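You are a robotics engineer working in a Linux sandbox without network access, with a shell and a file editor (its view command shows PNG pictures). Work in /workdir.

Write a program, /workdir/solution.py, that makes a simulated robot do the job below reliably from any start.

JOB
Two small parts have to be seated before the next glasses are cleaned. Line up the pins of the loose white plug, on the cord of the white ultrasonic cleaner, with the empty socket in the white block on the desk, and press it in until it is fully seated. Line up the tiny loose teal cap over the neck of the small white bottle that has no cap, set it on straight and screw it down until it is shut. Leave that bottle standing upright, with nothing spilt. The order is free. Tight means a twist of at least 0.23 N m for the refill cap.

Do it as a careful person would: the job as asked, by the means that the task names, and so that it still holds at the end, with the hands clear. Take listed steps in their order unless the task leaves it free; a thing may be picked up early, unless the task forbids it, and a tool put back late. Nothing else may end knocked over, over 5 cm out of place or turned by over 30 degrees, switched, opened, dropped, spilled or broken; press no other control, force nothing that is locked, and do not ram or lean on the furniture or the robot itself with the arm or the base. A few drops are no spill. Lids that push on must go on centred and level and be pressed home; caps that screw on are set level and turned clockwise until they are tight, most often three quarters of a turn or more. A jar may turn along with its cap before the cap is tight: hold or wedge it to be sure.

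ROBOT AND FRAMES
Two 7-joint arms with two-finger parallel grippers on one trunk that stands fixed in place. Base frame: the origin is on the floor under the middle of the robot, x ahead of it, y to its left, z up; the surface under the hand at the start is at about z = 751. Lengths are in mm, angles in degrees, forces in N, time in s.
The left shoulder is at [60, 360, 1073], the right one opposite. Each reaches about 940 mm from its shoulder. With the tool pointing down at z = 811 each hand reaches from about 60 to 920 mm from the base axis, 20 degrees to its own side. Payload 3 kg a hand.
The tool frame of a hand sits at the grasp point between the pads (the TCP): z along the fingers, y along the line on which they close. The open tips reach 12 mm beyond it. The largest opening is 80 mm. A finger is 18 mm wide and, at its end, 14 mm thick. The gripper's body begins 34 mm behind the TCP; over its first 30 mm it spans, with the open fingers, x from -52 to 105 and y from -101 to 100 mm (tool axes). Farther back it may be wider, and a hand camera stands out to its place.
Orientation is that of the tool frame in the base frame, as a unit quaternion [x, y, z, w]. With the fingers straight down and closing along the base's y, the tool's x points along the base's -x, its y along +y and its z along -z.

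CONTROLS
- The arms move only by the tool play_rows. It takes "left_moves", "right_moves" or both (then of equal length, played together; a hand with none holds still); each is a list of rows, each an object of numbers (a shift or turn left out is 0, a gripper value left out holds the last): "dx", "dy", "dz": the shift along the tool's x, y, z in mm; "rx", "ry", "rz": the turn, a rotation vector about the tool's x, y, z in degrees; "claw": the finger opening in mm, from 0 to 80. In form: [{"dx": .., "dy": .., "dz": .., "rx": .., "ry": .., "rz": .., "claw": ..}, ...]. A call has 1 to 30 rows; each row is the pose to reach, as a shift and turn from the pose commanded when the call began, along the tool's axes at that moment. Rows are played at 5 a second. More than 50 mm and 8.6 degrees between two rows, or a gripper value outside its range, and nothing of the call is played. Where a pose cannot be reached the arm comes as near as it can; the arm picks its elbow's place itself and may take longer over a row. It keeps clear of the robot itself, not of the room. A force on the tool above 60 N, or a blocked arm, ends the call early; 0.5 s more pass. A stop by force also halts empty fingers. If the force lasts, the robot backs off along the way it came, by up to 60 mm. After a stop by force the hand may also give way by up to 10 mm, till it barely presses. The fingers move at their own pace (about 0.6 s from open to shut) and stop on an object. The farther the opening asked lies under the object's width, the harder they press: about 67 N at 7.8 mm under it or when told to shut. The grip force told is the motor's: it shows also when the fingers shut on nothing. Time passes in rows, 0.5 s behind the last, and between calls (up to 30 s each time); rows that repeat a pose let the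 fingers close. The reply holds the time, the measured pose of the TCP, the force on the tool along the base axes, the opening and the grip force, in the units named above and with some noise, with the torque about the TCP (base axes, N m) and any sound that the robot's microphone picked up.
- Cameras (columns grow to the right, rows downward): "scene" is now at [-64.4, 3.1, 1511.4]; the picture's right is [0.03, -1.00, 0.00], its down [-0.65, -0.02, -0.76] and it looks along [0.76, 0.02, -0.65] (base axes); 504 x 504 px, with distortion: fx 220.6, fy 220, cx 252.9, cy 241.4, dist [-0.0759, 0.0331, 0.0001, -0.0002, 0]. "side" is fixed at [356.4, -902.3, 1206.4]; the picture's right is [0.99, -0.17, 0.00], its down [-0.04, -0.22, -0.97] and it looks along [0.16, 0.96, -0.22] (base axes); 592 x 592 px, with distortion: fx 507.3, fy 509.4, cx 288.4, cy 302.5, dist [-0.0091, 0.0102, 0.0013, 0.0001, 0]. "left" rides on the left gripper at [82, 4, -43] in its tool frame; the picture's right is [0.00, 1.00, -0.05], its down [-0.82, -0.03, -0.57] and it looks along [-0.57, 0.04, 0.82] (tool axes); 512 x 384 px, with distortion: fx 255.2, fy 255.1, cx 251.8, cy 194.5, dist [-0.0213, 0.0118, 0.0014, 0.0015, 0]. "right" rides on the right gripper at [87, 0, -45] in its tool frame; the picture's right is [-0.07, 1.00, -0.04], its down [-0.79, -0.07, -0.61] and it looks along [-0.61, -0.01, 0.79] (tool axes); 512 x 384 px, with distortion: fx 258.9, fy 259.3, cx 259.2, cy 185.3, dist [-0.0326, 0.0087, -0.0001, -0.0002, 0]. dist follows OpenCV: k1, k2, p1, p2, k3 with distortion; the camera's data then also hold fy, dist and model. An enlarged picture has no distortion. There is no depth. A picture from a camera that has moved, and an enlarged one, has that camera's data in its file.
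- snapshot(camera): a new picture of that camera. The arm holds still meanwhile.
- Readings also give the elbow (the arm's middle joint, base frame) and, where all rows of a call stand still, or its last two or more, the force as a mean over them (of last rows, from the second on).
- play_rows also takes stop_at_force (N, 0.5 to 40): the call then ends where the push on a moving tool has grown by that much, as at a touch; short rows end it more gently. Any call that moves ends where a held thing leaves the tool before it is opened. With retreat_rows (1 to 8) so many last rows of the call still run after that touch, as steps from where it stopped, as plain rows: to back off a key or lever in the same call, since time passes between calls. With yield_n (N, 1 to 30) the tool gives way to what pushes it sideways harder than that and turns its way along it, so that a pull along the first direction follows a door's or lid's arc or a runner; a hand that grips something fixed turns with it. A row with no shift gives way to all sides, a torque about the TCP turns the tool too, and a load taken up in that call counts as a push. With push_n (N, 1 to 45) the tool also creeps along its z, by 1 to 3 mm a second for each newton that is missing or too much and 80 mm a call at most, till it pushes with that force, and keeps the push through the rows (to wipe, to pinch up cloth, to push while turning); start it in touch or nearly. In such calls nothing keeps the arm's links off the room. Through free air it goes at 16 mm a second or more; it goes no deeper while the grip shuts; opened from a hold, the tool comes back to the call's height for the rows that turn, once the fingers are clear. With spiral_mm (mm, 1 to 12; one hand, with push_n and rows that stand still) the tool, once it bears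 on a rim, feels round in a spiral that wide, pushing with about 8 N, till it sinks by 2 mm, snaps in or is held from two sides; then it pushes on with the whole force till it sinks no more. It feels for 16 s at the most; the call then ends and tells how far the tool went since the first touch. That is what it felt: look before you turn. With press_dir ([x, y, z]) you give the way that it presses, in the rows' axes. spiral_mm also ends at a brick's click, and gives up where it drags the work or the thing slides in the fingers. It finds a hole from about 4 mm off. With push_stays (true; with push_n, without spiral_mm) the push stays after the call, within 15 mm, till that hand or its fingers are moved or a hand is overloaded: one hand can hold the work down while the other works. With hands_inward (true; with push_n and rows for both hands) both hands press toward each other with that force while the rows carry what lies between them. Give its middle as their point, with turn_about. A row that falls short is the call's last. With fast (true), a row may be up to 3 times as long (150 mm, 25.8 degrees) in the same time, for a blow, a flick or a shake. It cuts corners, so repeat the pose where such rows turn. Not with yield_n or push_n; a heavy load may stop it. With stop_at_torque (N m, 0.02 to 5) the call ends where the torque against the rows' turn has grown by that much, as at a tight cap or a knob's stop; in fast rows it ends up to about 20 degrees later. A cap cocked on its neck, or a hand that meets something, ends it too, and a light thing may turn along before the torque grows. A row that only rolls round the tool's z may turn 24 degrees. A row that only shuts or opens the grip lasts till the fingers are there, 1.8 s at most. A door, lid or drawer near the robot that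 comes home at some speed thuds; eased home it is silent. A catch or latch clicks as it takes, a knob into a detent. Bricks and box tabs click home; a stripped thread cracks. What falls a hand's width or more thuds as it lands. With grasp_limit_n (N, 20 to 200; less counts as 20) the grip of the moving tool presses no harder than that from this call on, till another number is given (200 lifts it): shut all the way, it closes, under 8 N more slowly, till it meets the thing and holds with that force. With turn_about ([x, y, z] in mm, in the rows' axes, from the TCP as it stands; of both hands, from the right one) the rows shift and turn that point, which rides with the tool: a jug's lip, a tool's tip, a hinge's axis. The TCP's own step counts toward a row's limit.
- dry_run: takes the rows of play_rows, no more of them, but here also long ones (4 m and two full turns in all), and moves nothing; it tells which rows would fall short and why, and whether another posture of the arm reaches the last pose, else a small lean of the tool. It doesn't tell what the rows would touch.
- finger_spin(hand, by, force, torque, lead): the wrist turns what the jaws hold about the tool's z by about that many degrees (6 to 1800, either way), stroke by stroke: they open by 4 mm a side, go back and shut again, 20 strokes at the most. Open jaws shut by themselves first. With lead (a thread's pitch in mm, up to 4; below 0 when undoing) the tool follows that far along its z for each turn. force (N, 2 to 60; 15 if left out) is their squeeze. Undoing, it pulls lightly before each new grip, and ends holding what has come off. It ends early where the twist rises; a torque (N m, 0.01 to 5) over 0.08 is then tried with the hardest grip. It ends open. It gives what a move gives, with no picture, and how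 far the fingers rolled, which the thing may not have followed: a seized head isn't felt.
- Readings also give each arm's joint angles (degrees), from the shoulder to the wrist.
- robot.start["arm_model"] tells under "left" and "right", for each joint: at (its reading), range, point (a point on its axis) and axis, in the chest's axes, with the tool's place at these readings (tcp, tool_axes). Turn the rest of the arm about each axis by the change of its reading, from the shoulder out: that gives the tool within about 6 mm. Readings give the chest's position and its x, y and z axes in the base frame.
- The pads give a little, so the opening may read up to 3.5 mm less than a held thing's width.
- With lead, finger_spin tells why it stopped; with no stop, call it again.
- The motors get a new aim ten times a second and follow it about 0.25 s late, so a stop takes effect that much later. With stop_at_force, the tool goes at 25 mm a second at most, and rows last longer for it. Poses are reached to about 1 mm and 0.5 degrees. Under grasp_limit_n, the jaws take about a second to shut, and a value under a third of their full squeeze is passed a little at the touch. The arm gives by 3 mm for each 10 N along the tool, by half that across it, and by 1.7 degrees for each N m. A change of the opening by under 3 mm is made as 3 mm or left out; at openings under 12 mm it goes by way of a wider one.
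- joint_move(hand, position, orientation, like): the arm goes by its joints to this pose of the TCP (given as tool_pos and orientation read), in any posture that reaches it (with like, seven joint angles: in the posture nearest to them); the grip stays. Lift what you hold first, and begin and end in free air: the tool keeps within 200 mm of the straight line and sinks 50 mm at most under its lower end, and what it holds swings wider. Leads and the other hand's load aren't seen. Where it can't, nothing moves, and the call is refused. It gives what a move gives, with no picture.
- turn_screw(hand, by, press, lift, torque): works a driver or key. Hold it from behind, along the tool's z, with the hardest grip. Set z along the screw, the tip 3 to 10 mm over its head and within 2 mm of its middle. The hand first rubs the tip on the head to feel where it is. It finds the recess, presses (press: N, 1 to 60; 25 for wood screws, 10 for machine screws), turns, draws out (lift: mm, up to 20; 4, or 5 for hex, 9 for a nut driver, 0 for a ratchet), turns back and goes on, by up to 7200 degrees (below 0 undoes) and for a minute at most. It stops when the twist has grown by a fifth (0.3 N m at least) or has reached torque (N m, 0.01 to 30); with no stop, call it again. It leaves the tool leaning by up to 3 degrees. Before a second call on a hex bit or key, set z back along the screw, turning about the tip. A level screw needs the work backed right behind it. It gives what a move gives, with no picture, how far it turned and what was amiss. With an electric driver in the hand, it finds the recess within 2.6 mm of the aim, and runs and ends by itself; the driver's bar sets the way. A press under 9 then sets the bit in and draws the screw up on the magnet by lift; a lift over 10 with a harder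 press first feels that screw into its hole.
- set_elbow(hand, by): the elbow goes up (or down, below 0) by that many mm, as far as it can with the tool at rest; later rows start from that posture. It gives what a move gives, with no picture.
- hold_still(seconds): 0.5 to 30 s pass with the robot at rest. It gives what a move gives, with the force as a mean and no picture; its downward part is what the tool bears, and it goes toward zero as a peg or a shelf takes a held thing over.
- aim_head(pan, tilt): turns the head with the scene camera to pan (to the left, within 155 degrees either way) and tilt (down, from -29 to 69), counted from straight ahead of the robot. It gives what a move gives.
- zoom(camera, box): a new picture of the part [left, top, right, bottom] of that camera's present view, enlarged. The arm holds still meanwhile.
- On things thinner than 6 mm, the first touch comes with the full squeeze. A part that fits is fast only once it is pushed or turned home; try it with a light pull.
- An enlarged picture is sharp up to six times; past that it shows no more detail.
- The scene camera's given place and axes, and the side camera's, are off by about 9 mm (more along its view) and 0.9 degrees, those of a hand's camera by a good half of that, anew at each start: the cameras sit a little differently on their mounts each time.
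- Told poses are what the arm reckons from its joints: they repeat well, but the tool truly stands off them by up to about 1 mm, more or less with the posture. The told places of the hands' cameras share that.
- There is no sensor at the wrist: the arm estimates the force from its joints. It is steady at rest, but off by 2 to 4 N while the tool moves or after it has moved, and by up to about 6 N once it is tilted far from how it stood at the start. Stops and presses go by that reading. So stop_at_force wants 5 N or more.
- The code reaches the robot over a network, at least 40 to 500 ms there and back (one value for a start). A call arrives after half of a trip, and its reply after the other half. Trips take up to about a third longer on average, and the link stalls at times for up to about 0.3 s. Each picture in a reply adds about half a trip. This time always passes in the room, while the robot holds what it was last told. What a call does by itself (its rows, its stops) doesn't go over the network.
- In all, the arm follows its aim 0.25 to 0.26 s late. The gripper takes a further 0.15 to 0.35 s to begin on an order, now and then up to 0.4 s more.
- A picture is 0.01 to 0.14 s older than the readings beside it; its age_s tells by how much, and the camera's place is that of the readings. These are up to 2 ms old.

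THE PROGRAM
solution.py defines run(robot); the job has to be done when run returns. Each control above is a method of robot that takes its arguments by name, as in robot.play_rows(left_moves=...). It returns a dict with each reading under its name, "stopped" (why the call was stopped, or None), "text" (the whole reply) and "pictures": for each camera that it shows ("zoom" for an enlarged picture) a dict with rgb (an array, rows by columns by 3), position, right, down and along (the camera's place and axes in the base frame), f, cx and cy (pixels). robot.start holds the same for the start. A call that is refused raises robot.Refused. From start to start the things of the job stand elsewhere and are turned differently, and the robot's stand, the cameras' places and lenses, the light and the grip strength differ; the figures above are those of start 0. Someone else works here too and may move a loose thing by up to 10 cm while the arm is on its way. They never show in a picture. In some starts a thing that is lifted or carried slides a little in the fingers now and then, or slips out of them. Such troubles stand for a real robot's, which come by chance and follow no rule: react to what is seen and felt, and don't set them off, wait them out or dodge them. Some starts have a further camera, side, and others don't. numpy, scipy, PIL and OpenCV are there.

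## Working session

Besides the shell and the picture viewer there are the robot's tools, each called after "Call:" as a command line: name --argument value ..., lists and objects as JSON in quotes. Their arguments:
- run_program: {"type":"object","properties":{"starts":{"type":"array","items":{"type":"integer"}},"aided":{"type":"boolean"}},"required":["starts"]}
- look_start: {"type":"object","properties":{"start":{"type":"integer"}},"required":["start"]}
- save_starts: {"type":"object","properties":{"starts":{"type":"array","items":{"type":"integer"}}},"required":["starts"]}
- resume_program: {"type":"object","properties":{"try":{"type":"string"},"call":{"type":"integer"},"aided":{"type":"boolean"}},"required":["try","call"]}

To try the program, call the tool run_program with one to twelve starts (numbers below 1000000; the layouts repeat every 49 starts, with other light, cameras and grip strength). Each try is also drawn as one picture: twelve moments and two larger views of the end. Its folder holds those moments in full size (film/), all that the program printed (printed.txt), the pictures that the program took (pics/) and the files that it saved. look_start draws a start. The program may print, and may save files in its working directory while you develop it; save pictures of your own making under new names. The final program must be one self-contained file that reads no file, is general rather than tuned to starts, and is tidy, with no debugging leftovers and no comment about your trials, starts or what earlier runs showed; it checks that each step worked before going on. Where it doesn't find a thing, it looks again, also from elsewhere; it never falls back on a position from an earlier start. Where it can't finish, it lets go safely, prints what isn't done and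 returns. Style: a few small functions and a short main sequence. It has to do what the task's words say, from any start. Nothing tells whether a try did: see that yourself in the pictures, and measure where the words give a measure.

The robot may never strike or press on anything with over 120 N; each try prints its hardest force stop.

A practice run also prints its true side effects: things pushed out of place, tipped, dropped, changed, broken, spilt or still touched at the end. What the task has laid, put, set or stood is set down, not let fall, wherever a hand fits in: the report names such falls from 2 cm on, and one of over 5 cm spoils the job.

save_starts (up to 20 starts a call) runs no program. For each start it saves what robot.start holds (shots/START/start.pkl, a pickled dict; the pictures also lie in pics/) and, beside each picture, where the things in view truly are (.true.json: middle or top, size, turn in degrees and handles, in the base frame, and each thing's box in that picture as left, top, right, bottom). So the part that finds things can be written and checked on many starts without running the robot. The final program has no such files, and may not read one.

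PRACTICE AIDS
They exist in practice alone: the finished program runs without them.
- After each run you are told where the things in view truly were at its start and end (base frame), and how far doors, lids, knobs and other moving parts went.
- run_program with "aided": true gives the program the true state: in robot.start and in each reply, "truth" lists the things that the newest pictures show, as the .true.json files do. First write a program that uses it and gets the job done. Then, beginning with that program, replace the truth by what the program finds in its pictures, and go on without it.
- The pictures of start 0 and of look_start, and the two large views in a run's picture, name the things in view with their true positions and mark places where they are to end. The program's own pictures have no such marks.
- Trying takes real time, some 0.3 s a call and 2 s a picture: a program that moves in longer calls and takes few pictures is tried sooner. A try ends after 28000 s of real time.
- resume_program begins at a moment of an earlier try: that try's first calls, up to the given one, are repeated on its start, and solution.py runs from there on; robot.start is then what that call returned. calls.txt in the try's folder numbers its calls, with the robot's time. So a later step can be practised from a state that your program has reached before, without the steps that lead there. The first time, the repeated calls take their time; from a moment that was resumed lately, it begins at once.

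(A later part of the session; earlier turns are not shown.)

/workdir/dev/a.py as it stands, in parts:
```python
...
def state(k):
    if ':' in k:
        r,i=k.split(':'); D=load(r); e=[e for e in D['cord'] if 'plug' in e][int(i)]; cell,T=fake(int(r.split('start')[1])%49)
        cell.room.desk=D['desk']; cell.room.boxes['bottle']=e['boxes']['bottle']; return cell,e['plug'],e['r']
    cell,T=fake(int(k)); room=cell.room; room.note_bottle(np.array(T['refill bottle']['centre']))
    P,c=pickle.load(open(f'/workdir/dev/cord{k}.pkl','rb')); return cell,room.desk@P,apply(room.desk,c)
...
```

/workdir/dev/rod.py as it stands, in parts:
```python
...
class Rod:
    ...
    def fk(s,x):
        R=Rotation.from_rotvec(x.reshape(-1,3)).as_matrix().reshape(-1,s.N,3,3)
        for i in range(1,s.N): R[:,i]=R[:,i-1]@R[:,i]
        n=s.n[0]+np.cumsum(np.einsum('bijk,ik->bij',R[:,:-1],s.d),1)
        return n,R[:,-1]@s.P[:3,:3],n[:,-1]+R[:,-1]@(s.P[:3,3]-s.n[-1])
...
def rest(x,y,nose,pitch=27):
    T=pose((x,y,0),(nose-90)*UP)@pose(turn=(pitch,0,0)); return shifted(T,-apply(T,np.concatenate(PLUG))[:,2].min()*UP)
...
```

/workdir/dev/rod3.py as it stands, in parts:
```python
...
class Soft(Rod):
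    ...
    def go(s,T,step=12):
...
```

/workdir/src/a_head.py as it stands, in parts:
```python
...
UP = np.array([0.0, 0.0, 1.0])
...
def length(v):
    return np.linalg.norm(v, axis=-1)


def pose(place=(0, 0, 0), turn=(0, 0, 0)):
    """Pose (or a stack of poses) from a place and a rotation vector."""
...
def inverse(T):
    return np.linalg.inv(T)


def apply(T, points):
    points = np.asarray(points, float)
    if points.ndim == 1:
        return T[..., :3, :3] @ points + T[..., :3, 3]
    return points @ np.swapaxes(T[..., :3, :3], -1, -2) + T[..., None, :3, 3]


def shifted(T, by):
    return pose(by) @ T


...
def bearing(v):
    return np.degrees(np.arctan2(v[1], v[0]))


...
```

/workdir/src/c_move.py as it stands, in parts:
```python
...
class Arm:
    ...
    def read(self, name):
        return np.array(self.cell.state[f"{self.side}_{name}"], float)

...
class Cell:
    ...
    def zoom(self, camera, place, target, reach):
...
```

Call:
run_program --starts '[282,288,263,277,260]' --aided true

```text
start 282: the program did not end by itself; ended at 273 s after 196 calls; force stops 0; side effects: none; picture: runs/068_start282/film.png
truly, at the start (base frame, mm): ultrasonic cleaner plug middle [582.0, 34.0, 760.0], turned -102.0 degrees; socket middle [825.0, -130.0, 819.0], turned -86.0 degrees; refill bottle middle [426.0, 176.0, 791.0], turned 172.0 degrees; keyboard middle [797.0, 194.0, 1027.0], turned -84.0 degrees; cleaner lid middle [614.0, 252.0, 832.0], turned to -0.0 degrees (shut 0.0, open 98.0); cleaner start button middle [556.0, 188.0, 823.0], slid to -0.0 (shut 0.0, open 2.0); ultrasonic cleaner cord middle [591.0, 59.0, 778.0]; refill cap middle [424.0, -40.0, 746.0], turned -30.0 degrees; refill cap middle [535.0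, 534.0, 840.0], turned -61.0 degrees; ultrasonic cleaner middle [603.0, 251.0, 781.0], turned -86.0 degrees; monitor screen middle [887.0, 592.0, 1246.0], turned to -0.0 degrees (shut 0.0, open 15.0); empty refill bottle middle [535.0, 534.0, 792.0], turned -61.0 degrees
truly, at the end (base frame, mm): ultrasonic cleaner plug middle [554.0, -118.0, 758.0], turned 61.0 degrees; socket middle [825.0, -130.0, 819.0], turned -86.0 degrees; refill bottle middle [426.0, 176.0, 791.0], turned 172.0 degrees; cleaner lid middle [621.0, 162.0, 832.0], turned to -0.0 degrees (shut 0.0, open 98.0); ultrasonic cleaner middle [611.0, 163.0, 781.0], turned -96.0 degrees; cleaner start button middle [554.0, 109.0, 823.0], slid to -0.0 (shut 0.0, open 2.0); keyboard middle [797.0, 194.0, 1027.0], turned -84.0 degrees; reading glasses middle [755.0, 162.0, 762.0], turned -78.0 degrees; reading glasses right temple middle [826.0, 241.0, 761.0], turned to 0.0 degrees (shut 88.0, open 0.0); refill cap middle [535.0, 534.0, 840.0], turned -61.0 degrees; lens brush middle [627.0, 499.0, 746.0], turned -66.0 degrees; empty refill bottle middle [535.0, 534.0, 792.0], turned -61.0 degrees; reading glasses left temple middle [852.0, 118.0, 761.0], turned to 0.0 degrees (shut 84.0, open 0.0); ultrasonic cleaner cord middle [602.0, -56.0, 765.0]; upper controller button middle [818.0, 503.0, 788.0], slid to -0.0 (shut 0.0, open 2.0); lower controller button middle [813.0, 518.0, 787.0], slid to -0.0 (shut 0.0, open 2.0)
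truly, parts that move: cleaner lid turns from 0 (shut) to 98 (open) degrees: -0 at the start, -0 to -0 on the way, -0 at the end; cleaner start button slides from 0 (shut) to 2 (open) mm: -0 at the start, -0 to -0 on the way, -0 at the end; monitor screen turns from 0 (shut) to 15 (open) degrees: -0 at the start, -0 to -0 on the way, -0 at the end; reading glasses left temple turns from 84 (shut) to 0 (open) degrees: 0 at the start, 0 to 0 on the way, 0 at the end; desk lamp switch slides from 0 (shut) to 2 (open) mm: -0 at the start, -0 to -0 on the way, -0 at the end; reading glasses right temple turns from 88 (shut) to 0 (open) degrees: 0 at the start, 0 to 0 on the way, 0 at the end; top pedestal drawer slides from 0 (shut) to 455 (open) mm: 0 at the start, 0 to 0 on the way, 0 at the end; computer power button slides from 0 (shut) to 2 (open) mm: -0 at the start, -0 to -0 on the way, -0 at the end
plug_in, try 1: the plug was not found

start 288: the program ran to its end; ended at 341 s after 239 calls; force stops 0; side effects: none; picture: runs/068_start288/film.png
truly, at the start (base frame, mm): ultrasonic cleaner plug middle [621.0, -76.0, 780.0], turned -66.0 degrees; socket middle [841.0, -188.0, 837.0], turned -96.0 degrees; refill bottle middle [349.0, -60.0, 809.0], turned 92.0 degrees; cleaner start button middle [627.0, 169.0, 841.0], slid to -0.0 (shut 0.0, open 2.0); cleaner lid middle [694.0, 223.0, 850.0], turned to -0.0 degrees (shut 0.0, open 98.0); keyboard middle [865.0, 136.0, 1047.0], turned -94.0 degrees; ultrasonic cleaner middle [683.0, 224.0, 800.0], turned -96.0 degrees
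truly, at the end (base frame, mm): ultrasonic cleaner plug middle [827.0, -187.0, 837.0], turned -97.0 degrees; socket middle [841.0, -188.0, 837.0], turned -96.0 degrees; refill bottle middle [349.0, -60.0, 809.0], turned 92.0 degrees; refill cap middle [655.0, 532.0, 858.0], turned -94.0 degrees; measuring jug middle [534.0, 678.0, 830.0], turned -114.0 degrees
truly, parts that move: cleaner start button slides from 0 (shut) to 2 (open) mm: -0 at the start, -0 to -0 on the way, -0 at the end; cleaner lid turns from 0 (shut) to 98 (open) degrees: -0 at the start, -0 to -0 on the way, -0 at the end; reading glasses left temple turns from 84 (shut) to 0 (open) degrees: 0 at the start, 0 to 0 on the way, 0 at the end; desk lamp switch slides from 0 (shut) to 2 (open) mm: -0 at the start, -0 to -0 on the way, -0 at the end; reading glasses right temple turns from 88 (shut) to 0 (open) degrees: 0 at the start, 0 to 0 on the way, 0 at the end; top pedestal drawer slides from 0 (shut) to 455 (open) mm: 0 at the start, 0 to 0 on the way, 0 at the end; middle pedestal drawer slides from 0 (shut) to 455 (open) mm: 0 at the start, 0 to 0 on the way, 0 at the end

start 263: the program ran to its end; ended at 348 s after 245 calls; force stops 0; side effects: none; picture: runs/068_start263/film.png
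truly, at the start (base frame, mm): ultrasonic cleaner plug middle [631.0, 20.0, 764.0], turned -33.0 degrees; socket middle [796.0, -62.0, 822.0], turned -87.0 degrees; refill bottle middle [342.0, 104.0, 794.0], turned -75.0 degrees; keyboard middle [779.0, 270.0, 1032.0], turned -81.0 degrees; cleaner lid middle [587.0, 322.0, 836.0], turned to -0.0 degrees (shut 0.0, open 98.0); cleaner start button middle [529.0, 258.0, 826.0], slid to -0.0 (shut 0.0, open 2.0); ultrasonic cleaner middle [576.0, 321.0, 785.0], turned -87.0 degrees; reading glasses middle [730.0, 231.0, 765.0], turned -79.0 degrees; ultrasonic cleaner cord middle [629.0, 64.0, 772.0]; refill cap middle [507.0, 623.0, 843.0], turned -91.0 degrees; reading glasses right temple middle [799.0, 308.0, 764.0], turned to 0.0 degrees (shut 88.0, open 0.0); lens brush middle [605.0, 539.0, 750.0], turned 15.0 degrees
truly, at the end (base frame, mm): ultrasonic cleaner plug middle [782.0, -62.0, 822.0], turned -87.0 degrees; socket middle [796.0, -62.0, 822.0], turned -87.0 degrees; refill bottle middle [342.0, 104.0, 794.0], turned -75.0 degrees; refill cap middle [507.0, 623.0, 843.0], turned -91.0 degrees; cleaner lid middle [587.0, 322.0, 836.0], turned to -0.0 degrees (shut 0.0, open 98.0); empty refill bottle middle [507.0, 623.0, 796.0], turned -91.0 degrees
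truly, parts that move: cleaner lid turns from 0 (shut) to 98 (open) degrees: -0 at the start, -0 to -0 on the way, -0 at the end; cleaner start button slides from 0 (shut) to 2 (open) mm: -0 at the start, -0 to -0 on the way, -0 at the end; reading glasses right temple turns from 88 (shut) to 0 (open) degrees: 0 at the start, 0 to 0 on the way, 0 at the end; reading glasses left temple turns from 84 (shut) to 0 (open) degrees: 0 at the start, 0 to 0 on the way, 0 at the end; desk lamp switch slides from 0 (shut) to 2 (open) mm: -0 at the start, -0 to -0 on the way, -0 at the end; top pedestal drawer slides from 0 (shut) to 455 (open) mm: 0 at the start, 0 to 0 on the way, 0 at the end; middle pedestal drawer slides from 0 (shut) to 455 (open) mm: 0 at the start, 0 to 0 on the way, 0 at the end

start 277: the program ran to its end; ended at 524 s after 281 calls; force stops 0; side effects: none; picture: runs/068_start277/film.png
truly, at the start (base frame, mm): ultrasonic cleaner plug middle [702.0, -15.0, 774.0], turned -154.0 degrees; socket middle [951.0, -277.0, 837.0], turned -96.0 degrees; refill bottle middle [553.0, 68.0, 809.0], turned -103.0 degrees; cleaner start button middle [736.0, 80.0, 841.0], slid to -0.0 (shut 0.0, open 2.0); cleaner lid middle [803.0, 134.0, 850.0], turned to -0.0 degrees (shut 0.0, open 98.0); ultrasonic cleaner middle [792.0, 135.0, 799.0], turned -96.0 degrees; refill cap middle [590.0, -137.0, 764.0], turned -72.0 degrees; ultrasonic cleaner cord middle [763.0, -30.0, 824.0]; refill cap middle [777.0, 437.0, 858.0], turned -81.0 degrees
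truly, at the end (base frame, mm): ultrasonic cleaner plug middle [763.0, -238.0, 780.0], turned 101.0 degrees; socket middle [951.0, -277.0, 837.0], turned -96.0 degrees; refill bottle middle [553.0, 68.0, 809.0], turned -103.0 degrees; measuring jug middle [619.0, 561.0, 829.0], turned -139.0 degrees
truly, parts that move: cleaner start button slides from 0 (shut) to 2 (open) mm: -0 at the start, -0 to -0 on the way, -0 at the end; cleaner lid turns from 0 (shut) to 98 (open) degrees: -0 at the start, -0 to -0 on the way, -0 at the end; reading glasses left temple turns from 84 (shut) to 0 (open) degrees: 0 at the start, 0 to 0 on the way, 0 at the end; desk lamp switch slides from 0 (shut) to 2 (open) mm: -0 at the start, -0 to -0 on the way, -0 at the end; reading glasses right temple turns from 88 (shut) to 0 (open) degrees: 0 at the start, 0 to 0 on the way, 0 at the end; top pedestal drawer slides from 0 (shut) to 455 (open) mm: 0 at the start, 0 to 0 on the way, 0 at the end
plug_in, try 1: the fingers missed what they should take
plug_in, try 2: the plug is no longer where it was seen
plug_in, try 3: the plug could not be seen from two sides

start 260: the program ran to its end; ended at 360 s after 230 calls; force stops 1, the hardest at 60 N; side effects: none; picture: runs/068_start260/film.png
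truly, at the start (base frame, mm): ultrasonic cleaner plug middle [869.0, -13.0, 772.0], turned -107.0 degrees; socket middle [929.0, -207.0, 829.0], turned -95.0 degrees; refill bottle middle [444.0, 164.0, 801.0], turned 152.0 degrees; cleaner start button middle [710.0, 147.0, 833.0], slid to -0.0 (shut 0.0, open 2.0); cleaner lid middle [776.0, 202.0, 842.0], turned to -0.0 degrees (shut 0.0, open 98.0); keyboard middle [948.0, 118.0, 1039.0], turned -93.0 degrees; ultrasonic cleaner middle [765.0, 203.0, 792.0], turned -95.0 degrees; refill cap middle [734.0, 514.0, 850.0], turned -130.0 degrees
truly, at the end (base frame, mm): ultrasonic cleaner plug middle [916.0, -205.0, 829.0], turned -96.0 degrees; socket middle [929.0, -207.0, 829.0], turned -95.0 degrees; refill bottle middle [444.0, 164.0, 801.0], turned 152.0 degrees; measuring jug middle [544.0, 618.0, 822.0], turned -56.0 degrees
truly, parts that move: cleaner start button slides from 0 (shut) to 2 (open) mm: -0 at the start, -0 to -0 on the way, -0 at the end; cleaner lid turns from 0 (shut) to 98 (open) degrees: -0 at the start, -0 to -0 on the way, -0 at the end; reading glasses left temple turns from 84 (shut) to 0 (open) degrees: 0 at the start, 0 to 0 on the way, 0 at the end; desk lamp switch slides from 0 (shut) to 2 (open) mm: -0 at the start, -0 to -0 on the way, -0 at the end; reading glasses right temple turns from 88 (shut) to 0 (open) degrees: 0 at the start, 0 to 0 on the way, 0 at the end; top pedestal drawer slides from 0 (shut) to 455 (open) mm: 0 at the start, 0 to 0 on the way, 0 at the end; computer power button slides from 0 (shut) to 2 (open) mm: -0 at the start, -0 to -0 on the way, -0 at the end; middle pedestal drawer slides from 0 (shut) to 455 (open) mm: 0 at the start,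 0 to 0 on the way, 0 at the end
```

```bash
cd /workdir && python dev/s3.py 068
```

```text
068_start260:
  #93 z1. fit 0.95 d(-4.21r) drag
  #150 z0.96 fit 0.94 p(-0.88r){sideH l58 r24 h0.0 a0 w80} c0.93 c0.92 h0.96 touch19.3 spiral5.7 in5.8 insert touch13.3 *snap* press
  cleaner [-4. -4.  0.]
068_start263:
  #92 z0.95 fit 0.93 u(0.05r){END l30 r-24 h0.0 a0 w100} c0.95 c0.88 shift
  #166 z0.88 fit 0.96 p(2.59r){side l8 r0 h0.0 a0 w186} c0.93 c0.95 h0.95 touch6.1 in6.1 insert touch12.4 *snap* press
  cleaner [0. 0. 0.]
068_start277:
  #90 z0.71 fit 0.92 p(-10.98r){side^H l13 r6 h6.1 a24 w-99} s(-2.75r){side l55 r18 h2.6 a0 w20} c0.89 c0.92 !the fingers missed what  g58.3
  #157 z0.71 fit 0.95 s(-4.49r){side l55 r18 h3.9 a-0 w19} c0.91 c0.25 !the plug is no longer wh g52.1
  #220 z0.71 fit 0.94 u(-0.08r){END^ l44 r72 h0.0 a-0 w-121} c0.96 c0.87 shift !the plug could not be se g58.3
  cleaner [-15. -54.   0.]
068_start282:
  #89 z0.88 fit 0.93 u(0.55r){END l35 r24 h0.8 a0 w-124} c0.84 c0.98 shift !the plug was not found g58.4
068_start288:
  #96 z1. fit 0.92 u(1.52r){END l21 r-24 h0.0 a0 w124} c0.91 c0.93 shift
  #167 z0.88 fit 0.92 p(2.55r){side l6 r0 h0.0 a0 w212} c0.92 c0.92 h0.99 touch12.0 in7.8 insert touch12.9 *snap* press
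  cleaner [0. 0. 0.]
```

```bash
cd /workdir && cat runs/068_start282/printed.txt | tail -5; tail -8 runs/068_start282/long.txt | cut -c1-200; ls runs/068_start282; grep -n "stopped" runs/068_start260/long.txt | cut -c1-330; cat > dev/rod6.py <<'EOF'
exec(open('/workdir/dev/rod3.py').read())
for k in ks:
    k,side=k.rsplit('/'); side=int(side)
    cell,plug,cord=state(k); I=inverse(cell.room.desk); P=I@plug; n0=bearing(P[:3,1]); print(k,side,'nose %.0f'%n0,P[:2,3].round())
    t0=-side*((-side*(-95-n0))%360)
    for extra,y in itertools.product((-30,0,30,60),(-35,-70)):
        rod=Soft(P,apply(I,cord),28); turn=t0-side*extra; spot=np.array((-190,y))
        for s in np.linspace(0,1,7):
            F,_=rod.go(shifted(rest(*(P[:2,3]+(spot-P[:2,3])*s),n0+turn*s,0)@pose(turn=(0,-side*25*s,0)),40*UP),15)
        v=np.r_[spot,turn].astype(float); pull=length(F)
        for it in range(60):
            F,w=rod.go(rest(v[0],v[1],n0+v[2]),30); v+=np.clip(np.r_[F[:2]*60,w[1]*1.2],-8,8)
            if length(np.r_[F[:2]/.13,w[1]/4])<1: break
        n=apply(inverse(rod.T),rod.fk(rod.x)[0][0]); n=ndimage.zoom(n,(6,1),order=1)[:-8]
        print('  turn %d %s pull %.1f -> %s turn %.0f F%.2f r%.1f y%.1f p%.0f clear %.0f'%(turn,spot,pull,v[:2].round(),v[2],length(F[:2]),*w,length(n[:,:2]).min()),flush=True)
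EOF
export OMP_NUM_THREADS=1; (python dev/rod6.py 065_start263:0/-1 065_start288:0/-1 065_start282:0/1 > /tmp/o1 &  python dev/rod6.py 065_start282:0/-1 065_start277:0/1 065_start263:0/1 > /tmp/o2; wait); cat /tmp/o1 /tmp/o2
```

```text
plug_in, try 1: the plug was not found
   #190 joint r 268.4 [552.7, 119.6, 959.5] F [-2.2, -1.3, -2.4] Tz 0.06 0.12 gap 58.4 0.0 [  80.   28.  -36.  120.    1.    1. -128.]  
   #191 joint r 269.8 [613.0, 184.0, 964.2] F [-2.8, -3.0, -1.6] Tz 0.08 0.16 gap 58.4 0.1 [  84.   47.  -47.  103.   -8.   -3. -131.]  
   #192 zoom right
   #193 zoom right
   #194 joint r 272.4 [601.7, 255.9, 958.2] F [-2.4, -1.4, -1.9] Tz 0.14 0.0 gap 58.4 0.1 [  72.   48.  -29.   83.  -27.   21. -155.]  
   #195 zoom right
   #196 zoom right
#196 spot_plug [ 548.24 -102.18  770.41]  
calls.txt
data.pkl
film
film.png
log.txt
long.txt
pics
printed.txt
solution.py
122:   #111 play_ r 173.5 [846.3, -53.5, 766.0] F [-0.3, -0.1, 1.1] Tz -0.07 0.01 gap 31.7 0.0 [  16.   71.    8.   61.  -21.   19. -163.]  ['stopped in row 3 (right hand): the force on the tool passed its limit at 60 N (the readings are from after the stop); the commanded pose is now the measured one']
210:   #189 play_ r 300.0 [880.4, -201.1, 841.6] F [-0.2, 2.6, 0.3] Tz -0.3 -0.1 gap 35.9 62.1 [ 33.  66. -35.  80. -18.  -9.  55.] {'stop_at_force': 8} ["stopped in row 7 (right hand): the force on the tool changed by as much as was asked; the commanded pose now lies on the row's line, as far along as the tool got"]
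212:   #190 play_ r 305.5 [894.9, -203.7, 841.3] F [-0.1, 1.9, -3.8] Tz -0.08 -0.18 gap 35.9 61.6 [ 26.  64. -24.  74. -19.  -0.  49.] {'push_n': 15, 'spiral_mm': 5} ['the right tool went since the first touch: [14.2, -2.4, -0.8]', 'stopped in row 12 (right hand): it sank and bears again, or is held from two sides; the commanded
065_start263:0 -1 nose 54 [-149.   89.]
  turn 181 [-190  -35] pull 0.2 -> [-160.   24.] turn 120 F0.11 r5.3 y-1.5 p5 clear 55
  turn 181 [-190  -70] pull 0.6 -> [-166.   -4.] turn 133 F0.11 r6.7 y-1.0 p5 clear 66
  turn 211 [-190  -35] pull 0.3 -> [-157.    8.] turn 142 F0.09 r1.0 y-1.8 p4 clear 56
  turn 211 [-190  -70] pull 0.5 -> [-161.  -19.] turn 154 F0.12 r3.1 y0.1 p3 clear 67
  turn 241 [-190  -35] pull 0.5 -> [-156.  -15.] turn 167 F0.09 r-3.4 y-1.5 p-1 clear 54
  turn 241 [-190  -70] pull 0.7 -> [-159.  -32.] turn 175 F0.08 r-0.6 y-1.6 p-4 clear 66
  turn 271 [-190  -35] pull 0.7 -> [-162.  -34.] turn 192 F0.06 r-2.8 y-3.1 p-14 clear 53
  turn 271 [-190  -70] pull 1.2 -> [-162.  -50.] turn 204 F0.08 r3.3 y-3.1 p-14 clear 62
065_start288:0 -1 nose 30 [-218.   91.]
  turn 205 [-190  -35] pull 0.1 -> [-145.    4.] turn 155 F0.14 r-0.0 y-21.2 p3 clear 60
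  turn 205 [-190  -70] pull 0.7 -> [-176.  -20.] turn 162 F0.12 r9.0 y-1.1 p5 clear 65
  turn 235 [-190  -35] pull 0.1 -> [-195.   47.] turn 134 F0.07 r0.1 y3.3 p1 clear 50
  turn 235 [-190  -70] pull 0.5 -> [-171.  -22.] turn 175 F0.08 r2.0 y-1.1 p-1 clear 66
  turn 265 [-190  -35] pull 0.4 -> [-169.  -17.] turn 195 F0.07 r-3.7 y-2.9 p-3 clear 49
  turn 265 [-190  -70] pull 0.8 -> [-169.  -45.] turn 207 F0.10 r-0.5 y-2.4 p-8 clear 63
  turn 295 [-190  -35] pull 0.7 -> [-169.  -32.] turn 217 F0.05 r-2.9 y-3.1 p-15 clear 47
  turn 295 [-190  -70] pull 1.9 -> [-171.  -57.] turn 236 F0.06 r5.1 y-3.2 p-18 clear 59
065_start282:0 1 nose -16 [-226.  180.]
  turn -49 [-190  -35] pull 0.6 -> [-192.   59.] turn -22 F0.11 r-3.5 y1.6 p7 clear 59
  turn -49 [-190  -70] pull 1.1 -> [-186.   31.] turn -29 F0.10 r-2.5 y1.6 p6 clear 68
  turn -79 [-190  -35] pull 0.5 -> [-199.   42.] turn -33 F0.10 r-0.2 y1.5 p4 clear 68
  turn -79 [-190  -70] pull 0.8 -> [-190.   16.] turn -39 F0.11 r0.2 y1.8 p3 clear 69
  turn -109 [-190  -35] pull 0.5 -> [-213.   23.] turn -53 F0.09 r4.2 y2.2 p-3 clear 67
  turn -109 [-190  -70] pull 1.0 -> [-199.   -1.] turn -58 F0.10 r3.2 y1.8 p-5 clear 69
  turn -139 [-190  -35] pull 0.7 -> [-218.    6.] turn -82 F0.04 r4.4 y2.8 p-16 clear 62
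  turn -139 [-190  -70] pull 1.6 -> [-204.  -21.] turn -89 F0.07 r-1.4 y2.8 p-16 clear 65
065_start282:0 -1 nose -16 [-226.  180.]
  turn 250 [-190  -35] pull 0.3 -> [-185.   47.] turn 189 F0.09 r8.1 y-2.8 p6 clear 65
  turn 250 [-190  -70] pull 0.7 -> [-182.   11.] turn 208 F0.09 r10.4 y-2.7 p7 clear 69
  turn 280 [-190  -35] pull 0.2 -> [-180.   10.] turn 225 F0.09 r3.7 y-2.8 p5 clear 67
  turn 280 [-190  -70] pull 0.5 -> [-179.   -5.] turn 226 F0.09 r5.5 y-2.8 p3 clear 70
  turn 310 [-190  -35] pull 0.4 -> [-177.   -6.] turn 249 F0.09 r0.4 y-2.8 p-1 clear 64
  turn 310 [-190  -70] pull 0.6 -> [-175.  -15.] turn 246 F0.08 r2.5 y-2.3 p-3 clear 69
  turn 340 [-190  -35] pull 0.5 -> [-176.  -12.] turn 270 F0.07 r1.8 y-2.4 p-10 clear 60
  turn 340 [-190  -70] pull 1.3 -> [-171.  -28.] turn 274 F0.08 r5.1 y-2.8 p-10 clear 65
065_start277:0 1 nose -59 [-257.  232.]
  turn -5 [-190  -35] pull 0.5 -> [-192.   68.] turn 12 F0.12 r-7.0 y1.1 p5 clear 66
  turn -5 [-190  -70] pull 1.1 -> [-186.   41.] turn 8 F0.12 r-5.4 y1.3 p3 clear 72
  turn -35 [-190  -35] pull 0.4 -> [-198.   51.] turn 5 F0.11 r-5.0 y1.2 p3 clear 72
  turn -35 [-190  -70] pull 0.8 -> [-190.   32.] turn 2 F0.11 r-3.7 y1.2 p1 clear 73
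  turn -65 [-190  -35] pull 0.4 -> [-210.   27.] turn -13 F0.11 r-1.7 y1.5 p-3 clear 72
  turn -65 [-190  -70] pull 0.8 -> [-197.    9.] turn -15 F0.11 r-1.5 y1.6 p-6 clear 73
  turn -95 [-190  -35] pull 0.5 -> [-218.   11.] turn -38 F0.07 r-2.3 y2.8 p-12 clear 67
  turn -95 [-190  -70] pull 1.4 -> [-203.  -13.] turn -43 F0.08 r-5.4 y2.0 p-15 clear 69
065_start263:0 1 nose 54 [-149.   89.]
  turn -118 [-190  -35] pull 0.5 -> [-181.   28.] turn -80 F0.07 r-3.1 y2.8 p5 clear 49
  turn -118 [-190  -70] pull 0.9 -> [-175.   -5.] turn -95 F0.07 r-3.6 y2.7 p5 clear 66
  turn -148 [-190  -35] pull 0.5 -> [-197.   15.] turn -95 F0.07 r-1.2 y2.7 p4 clear 58
  turn -148 [-190  -70] pull 0.7 -> [-184.  -14.] turn -104 F0.07 r-1.4 y2.6 p3 clear 67
  turn -178 [-190  -35] pull 0.5 -> [-210.   -3.] turn -114 F0.04 r3.7 y2.5 p-1 clear 65
  turn -178 [-190  -70] pull 0.8 -> [-199.  -28.] turn -123 F0.04 r2.9 y2.4 p-4 clear 67
  turn -208 [-190  -35] pull 0.6 -> [-213.  -24.] turn -144 F0.01 r5.5 y3.2 p-12 clear 61
  turn -208 [-190  -70] pull 1.2 -> [-201.  -45.] turn -158 F0.02 r-0.5 y3.8 p-16 clear 64
```

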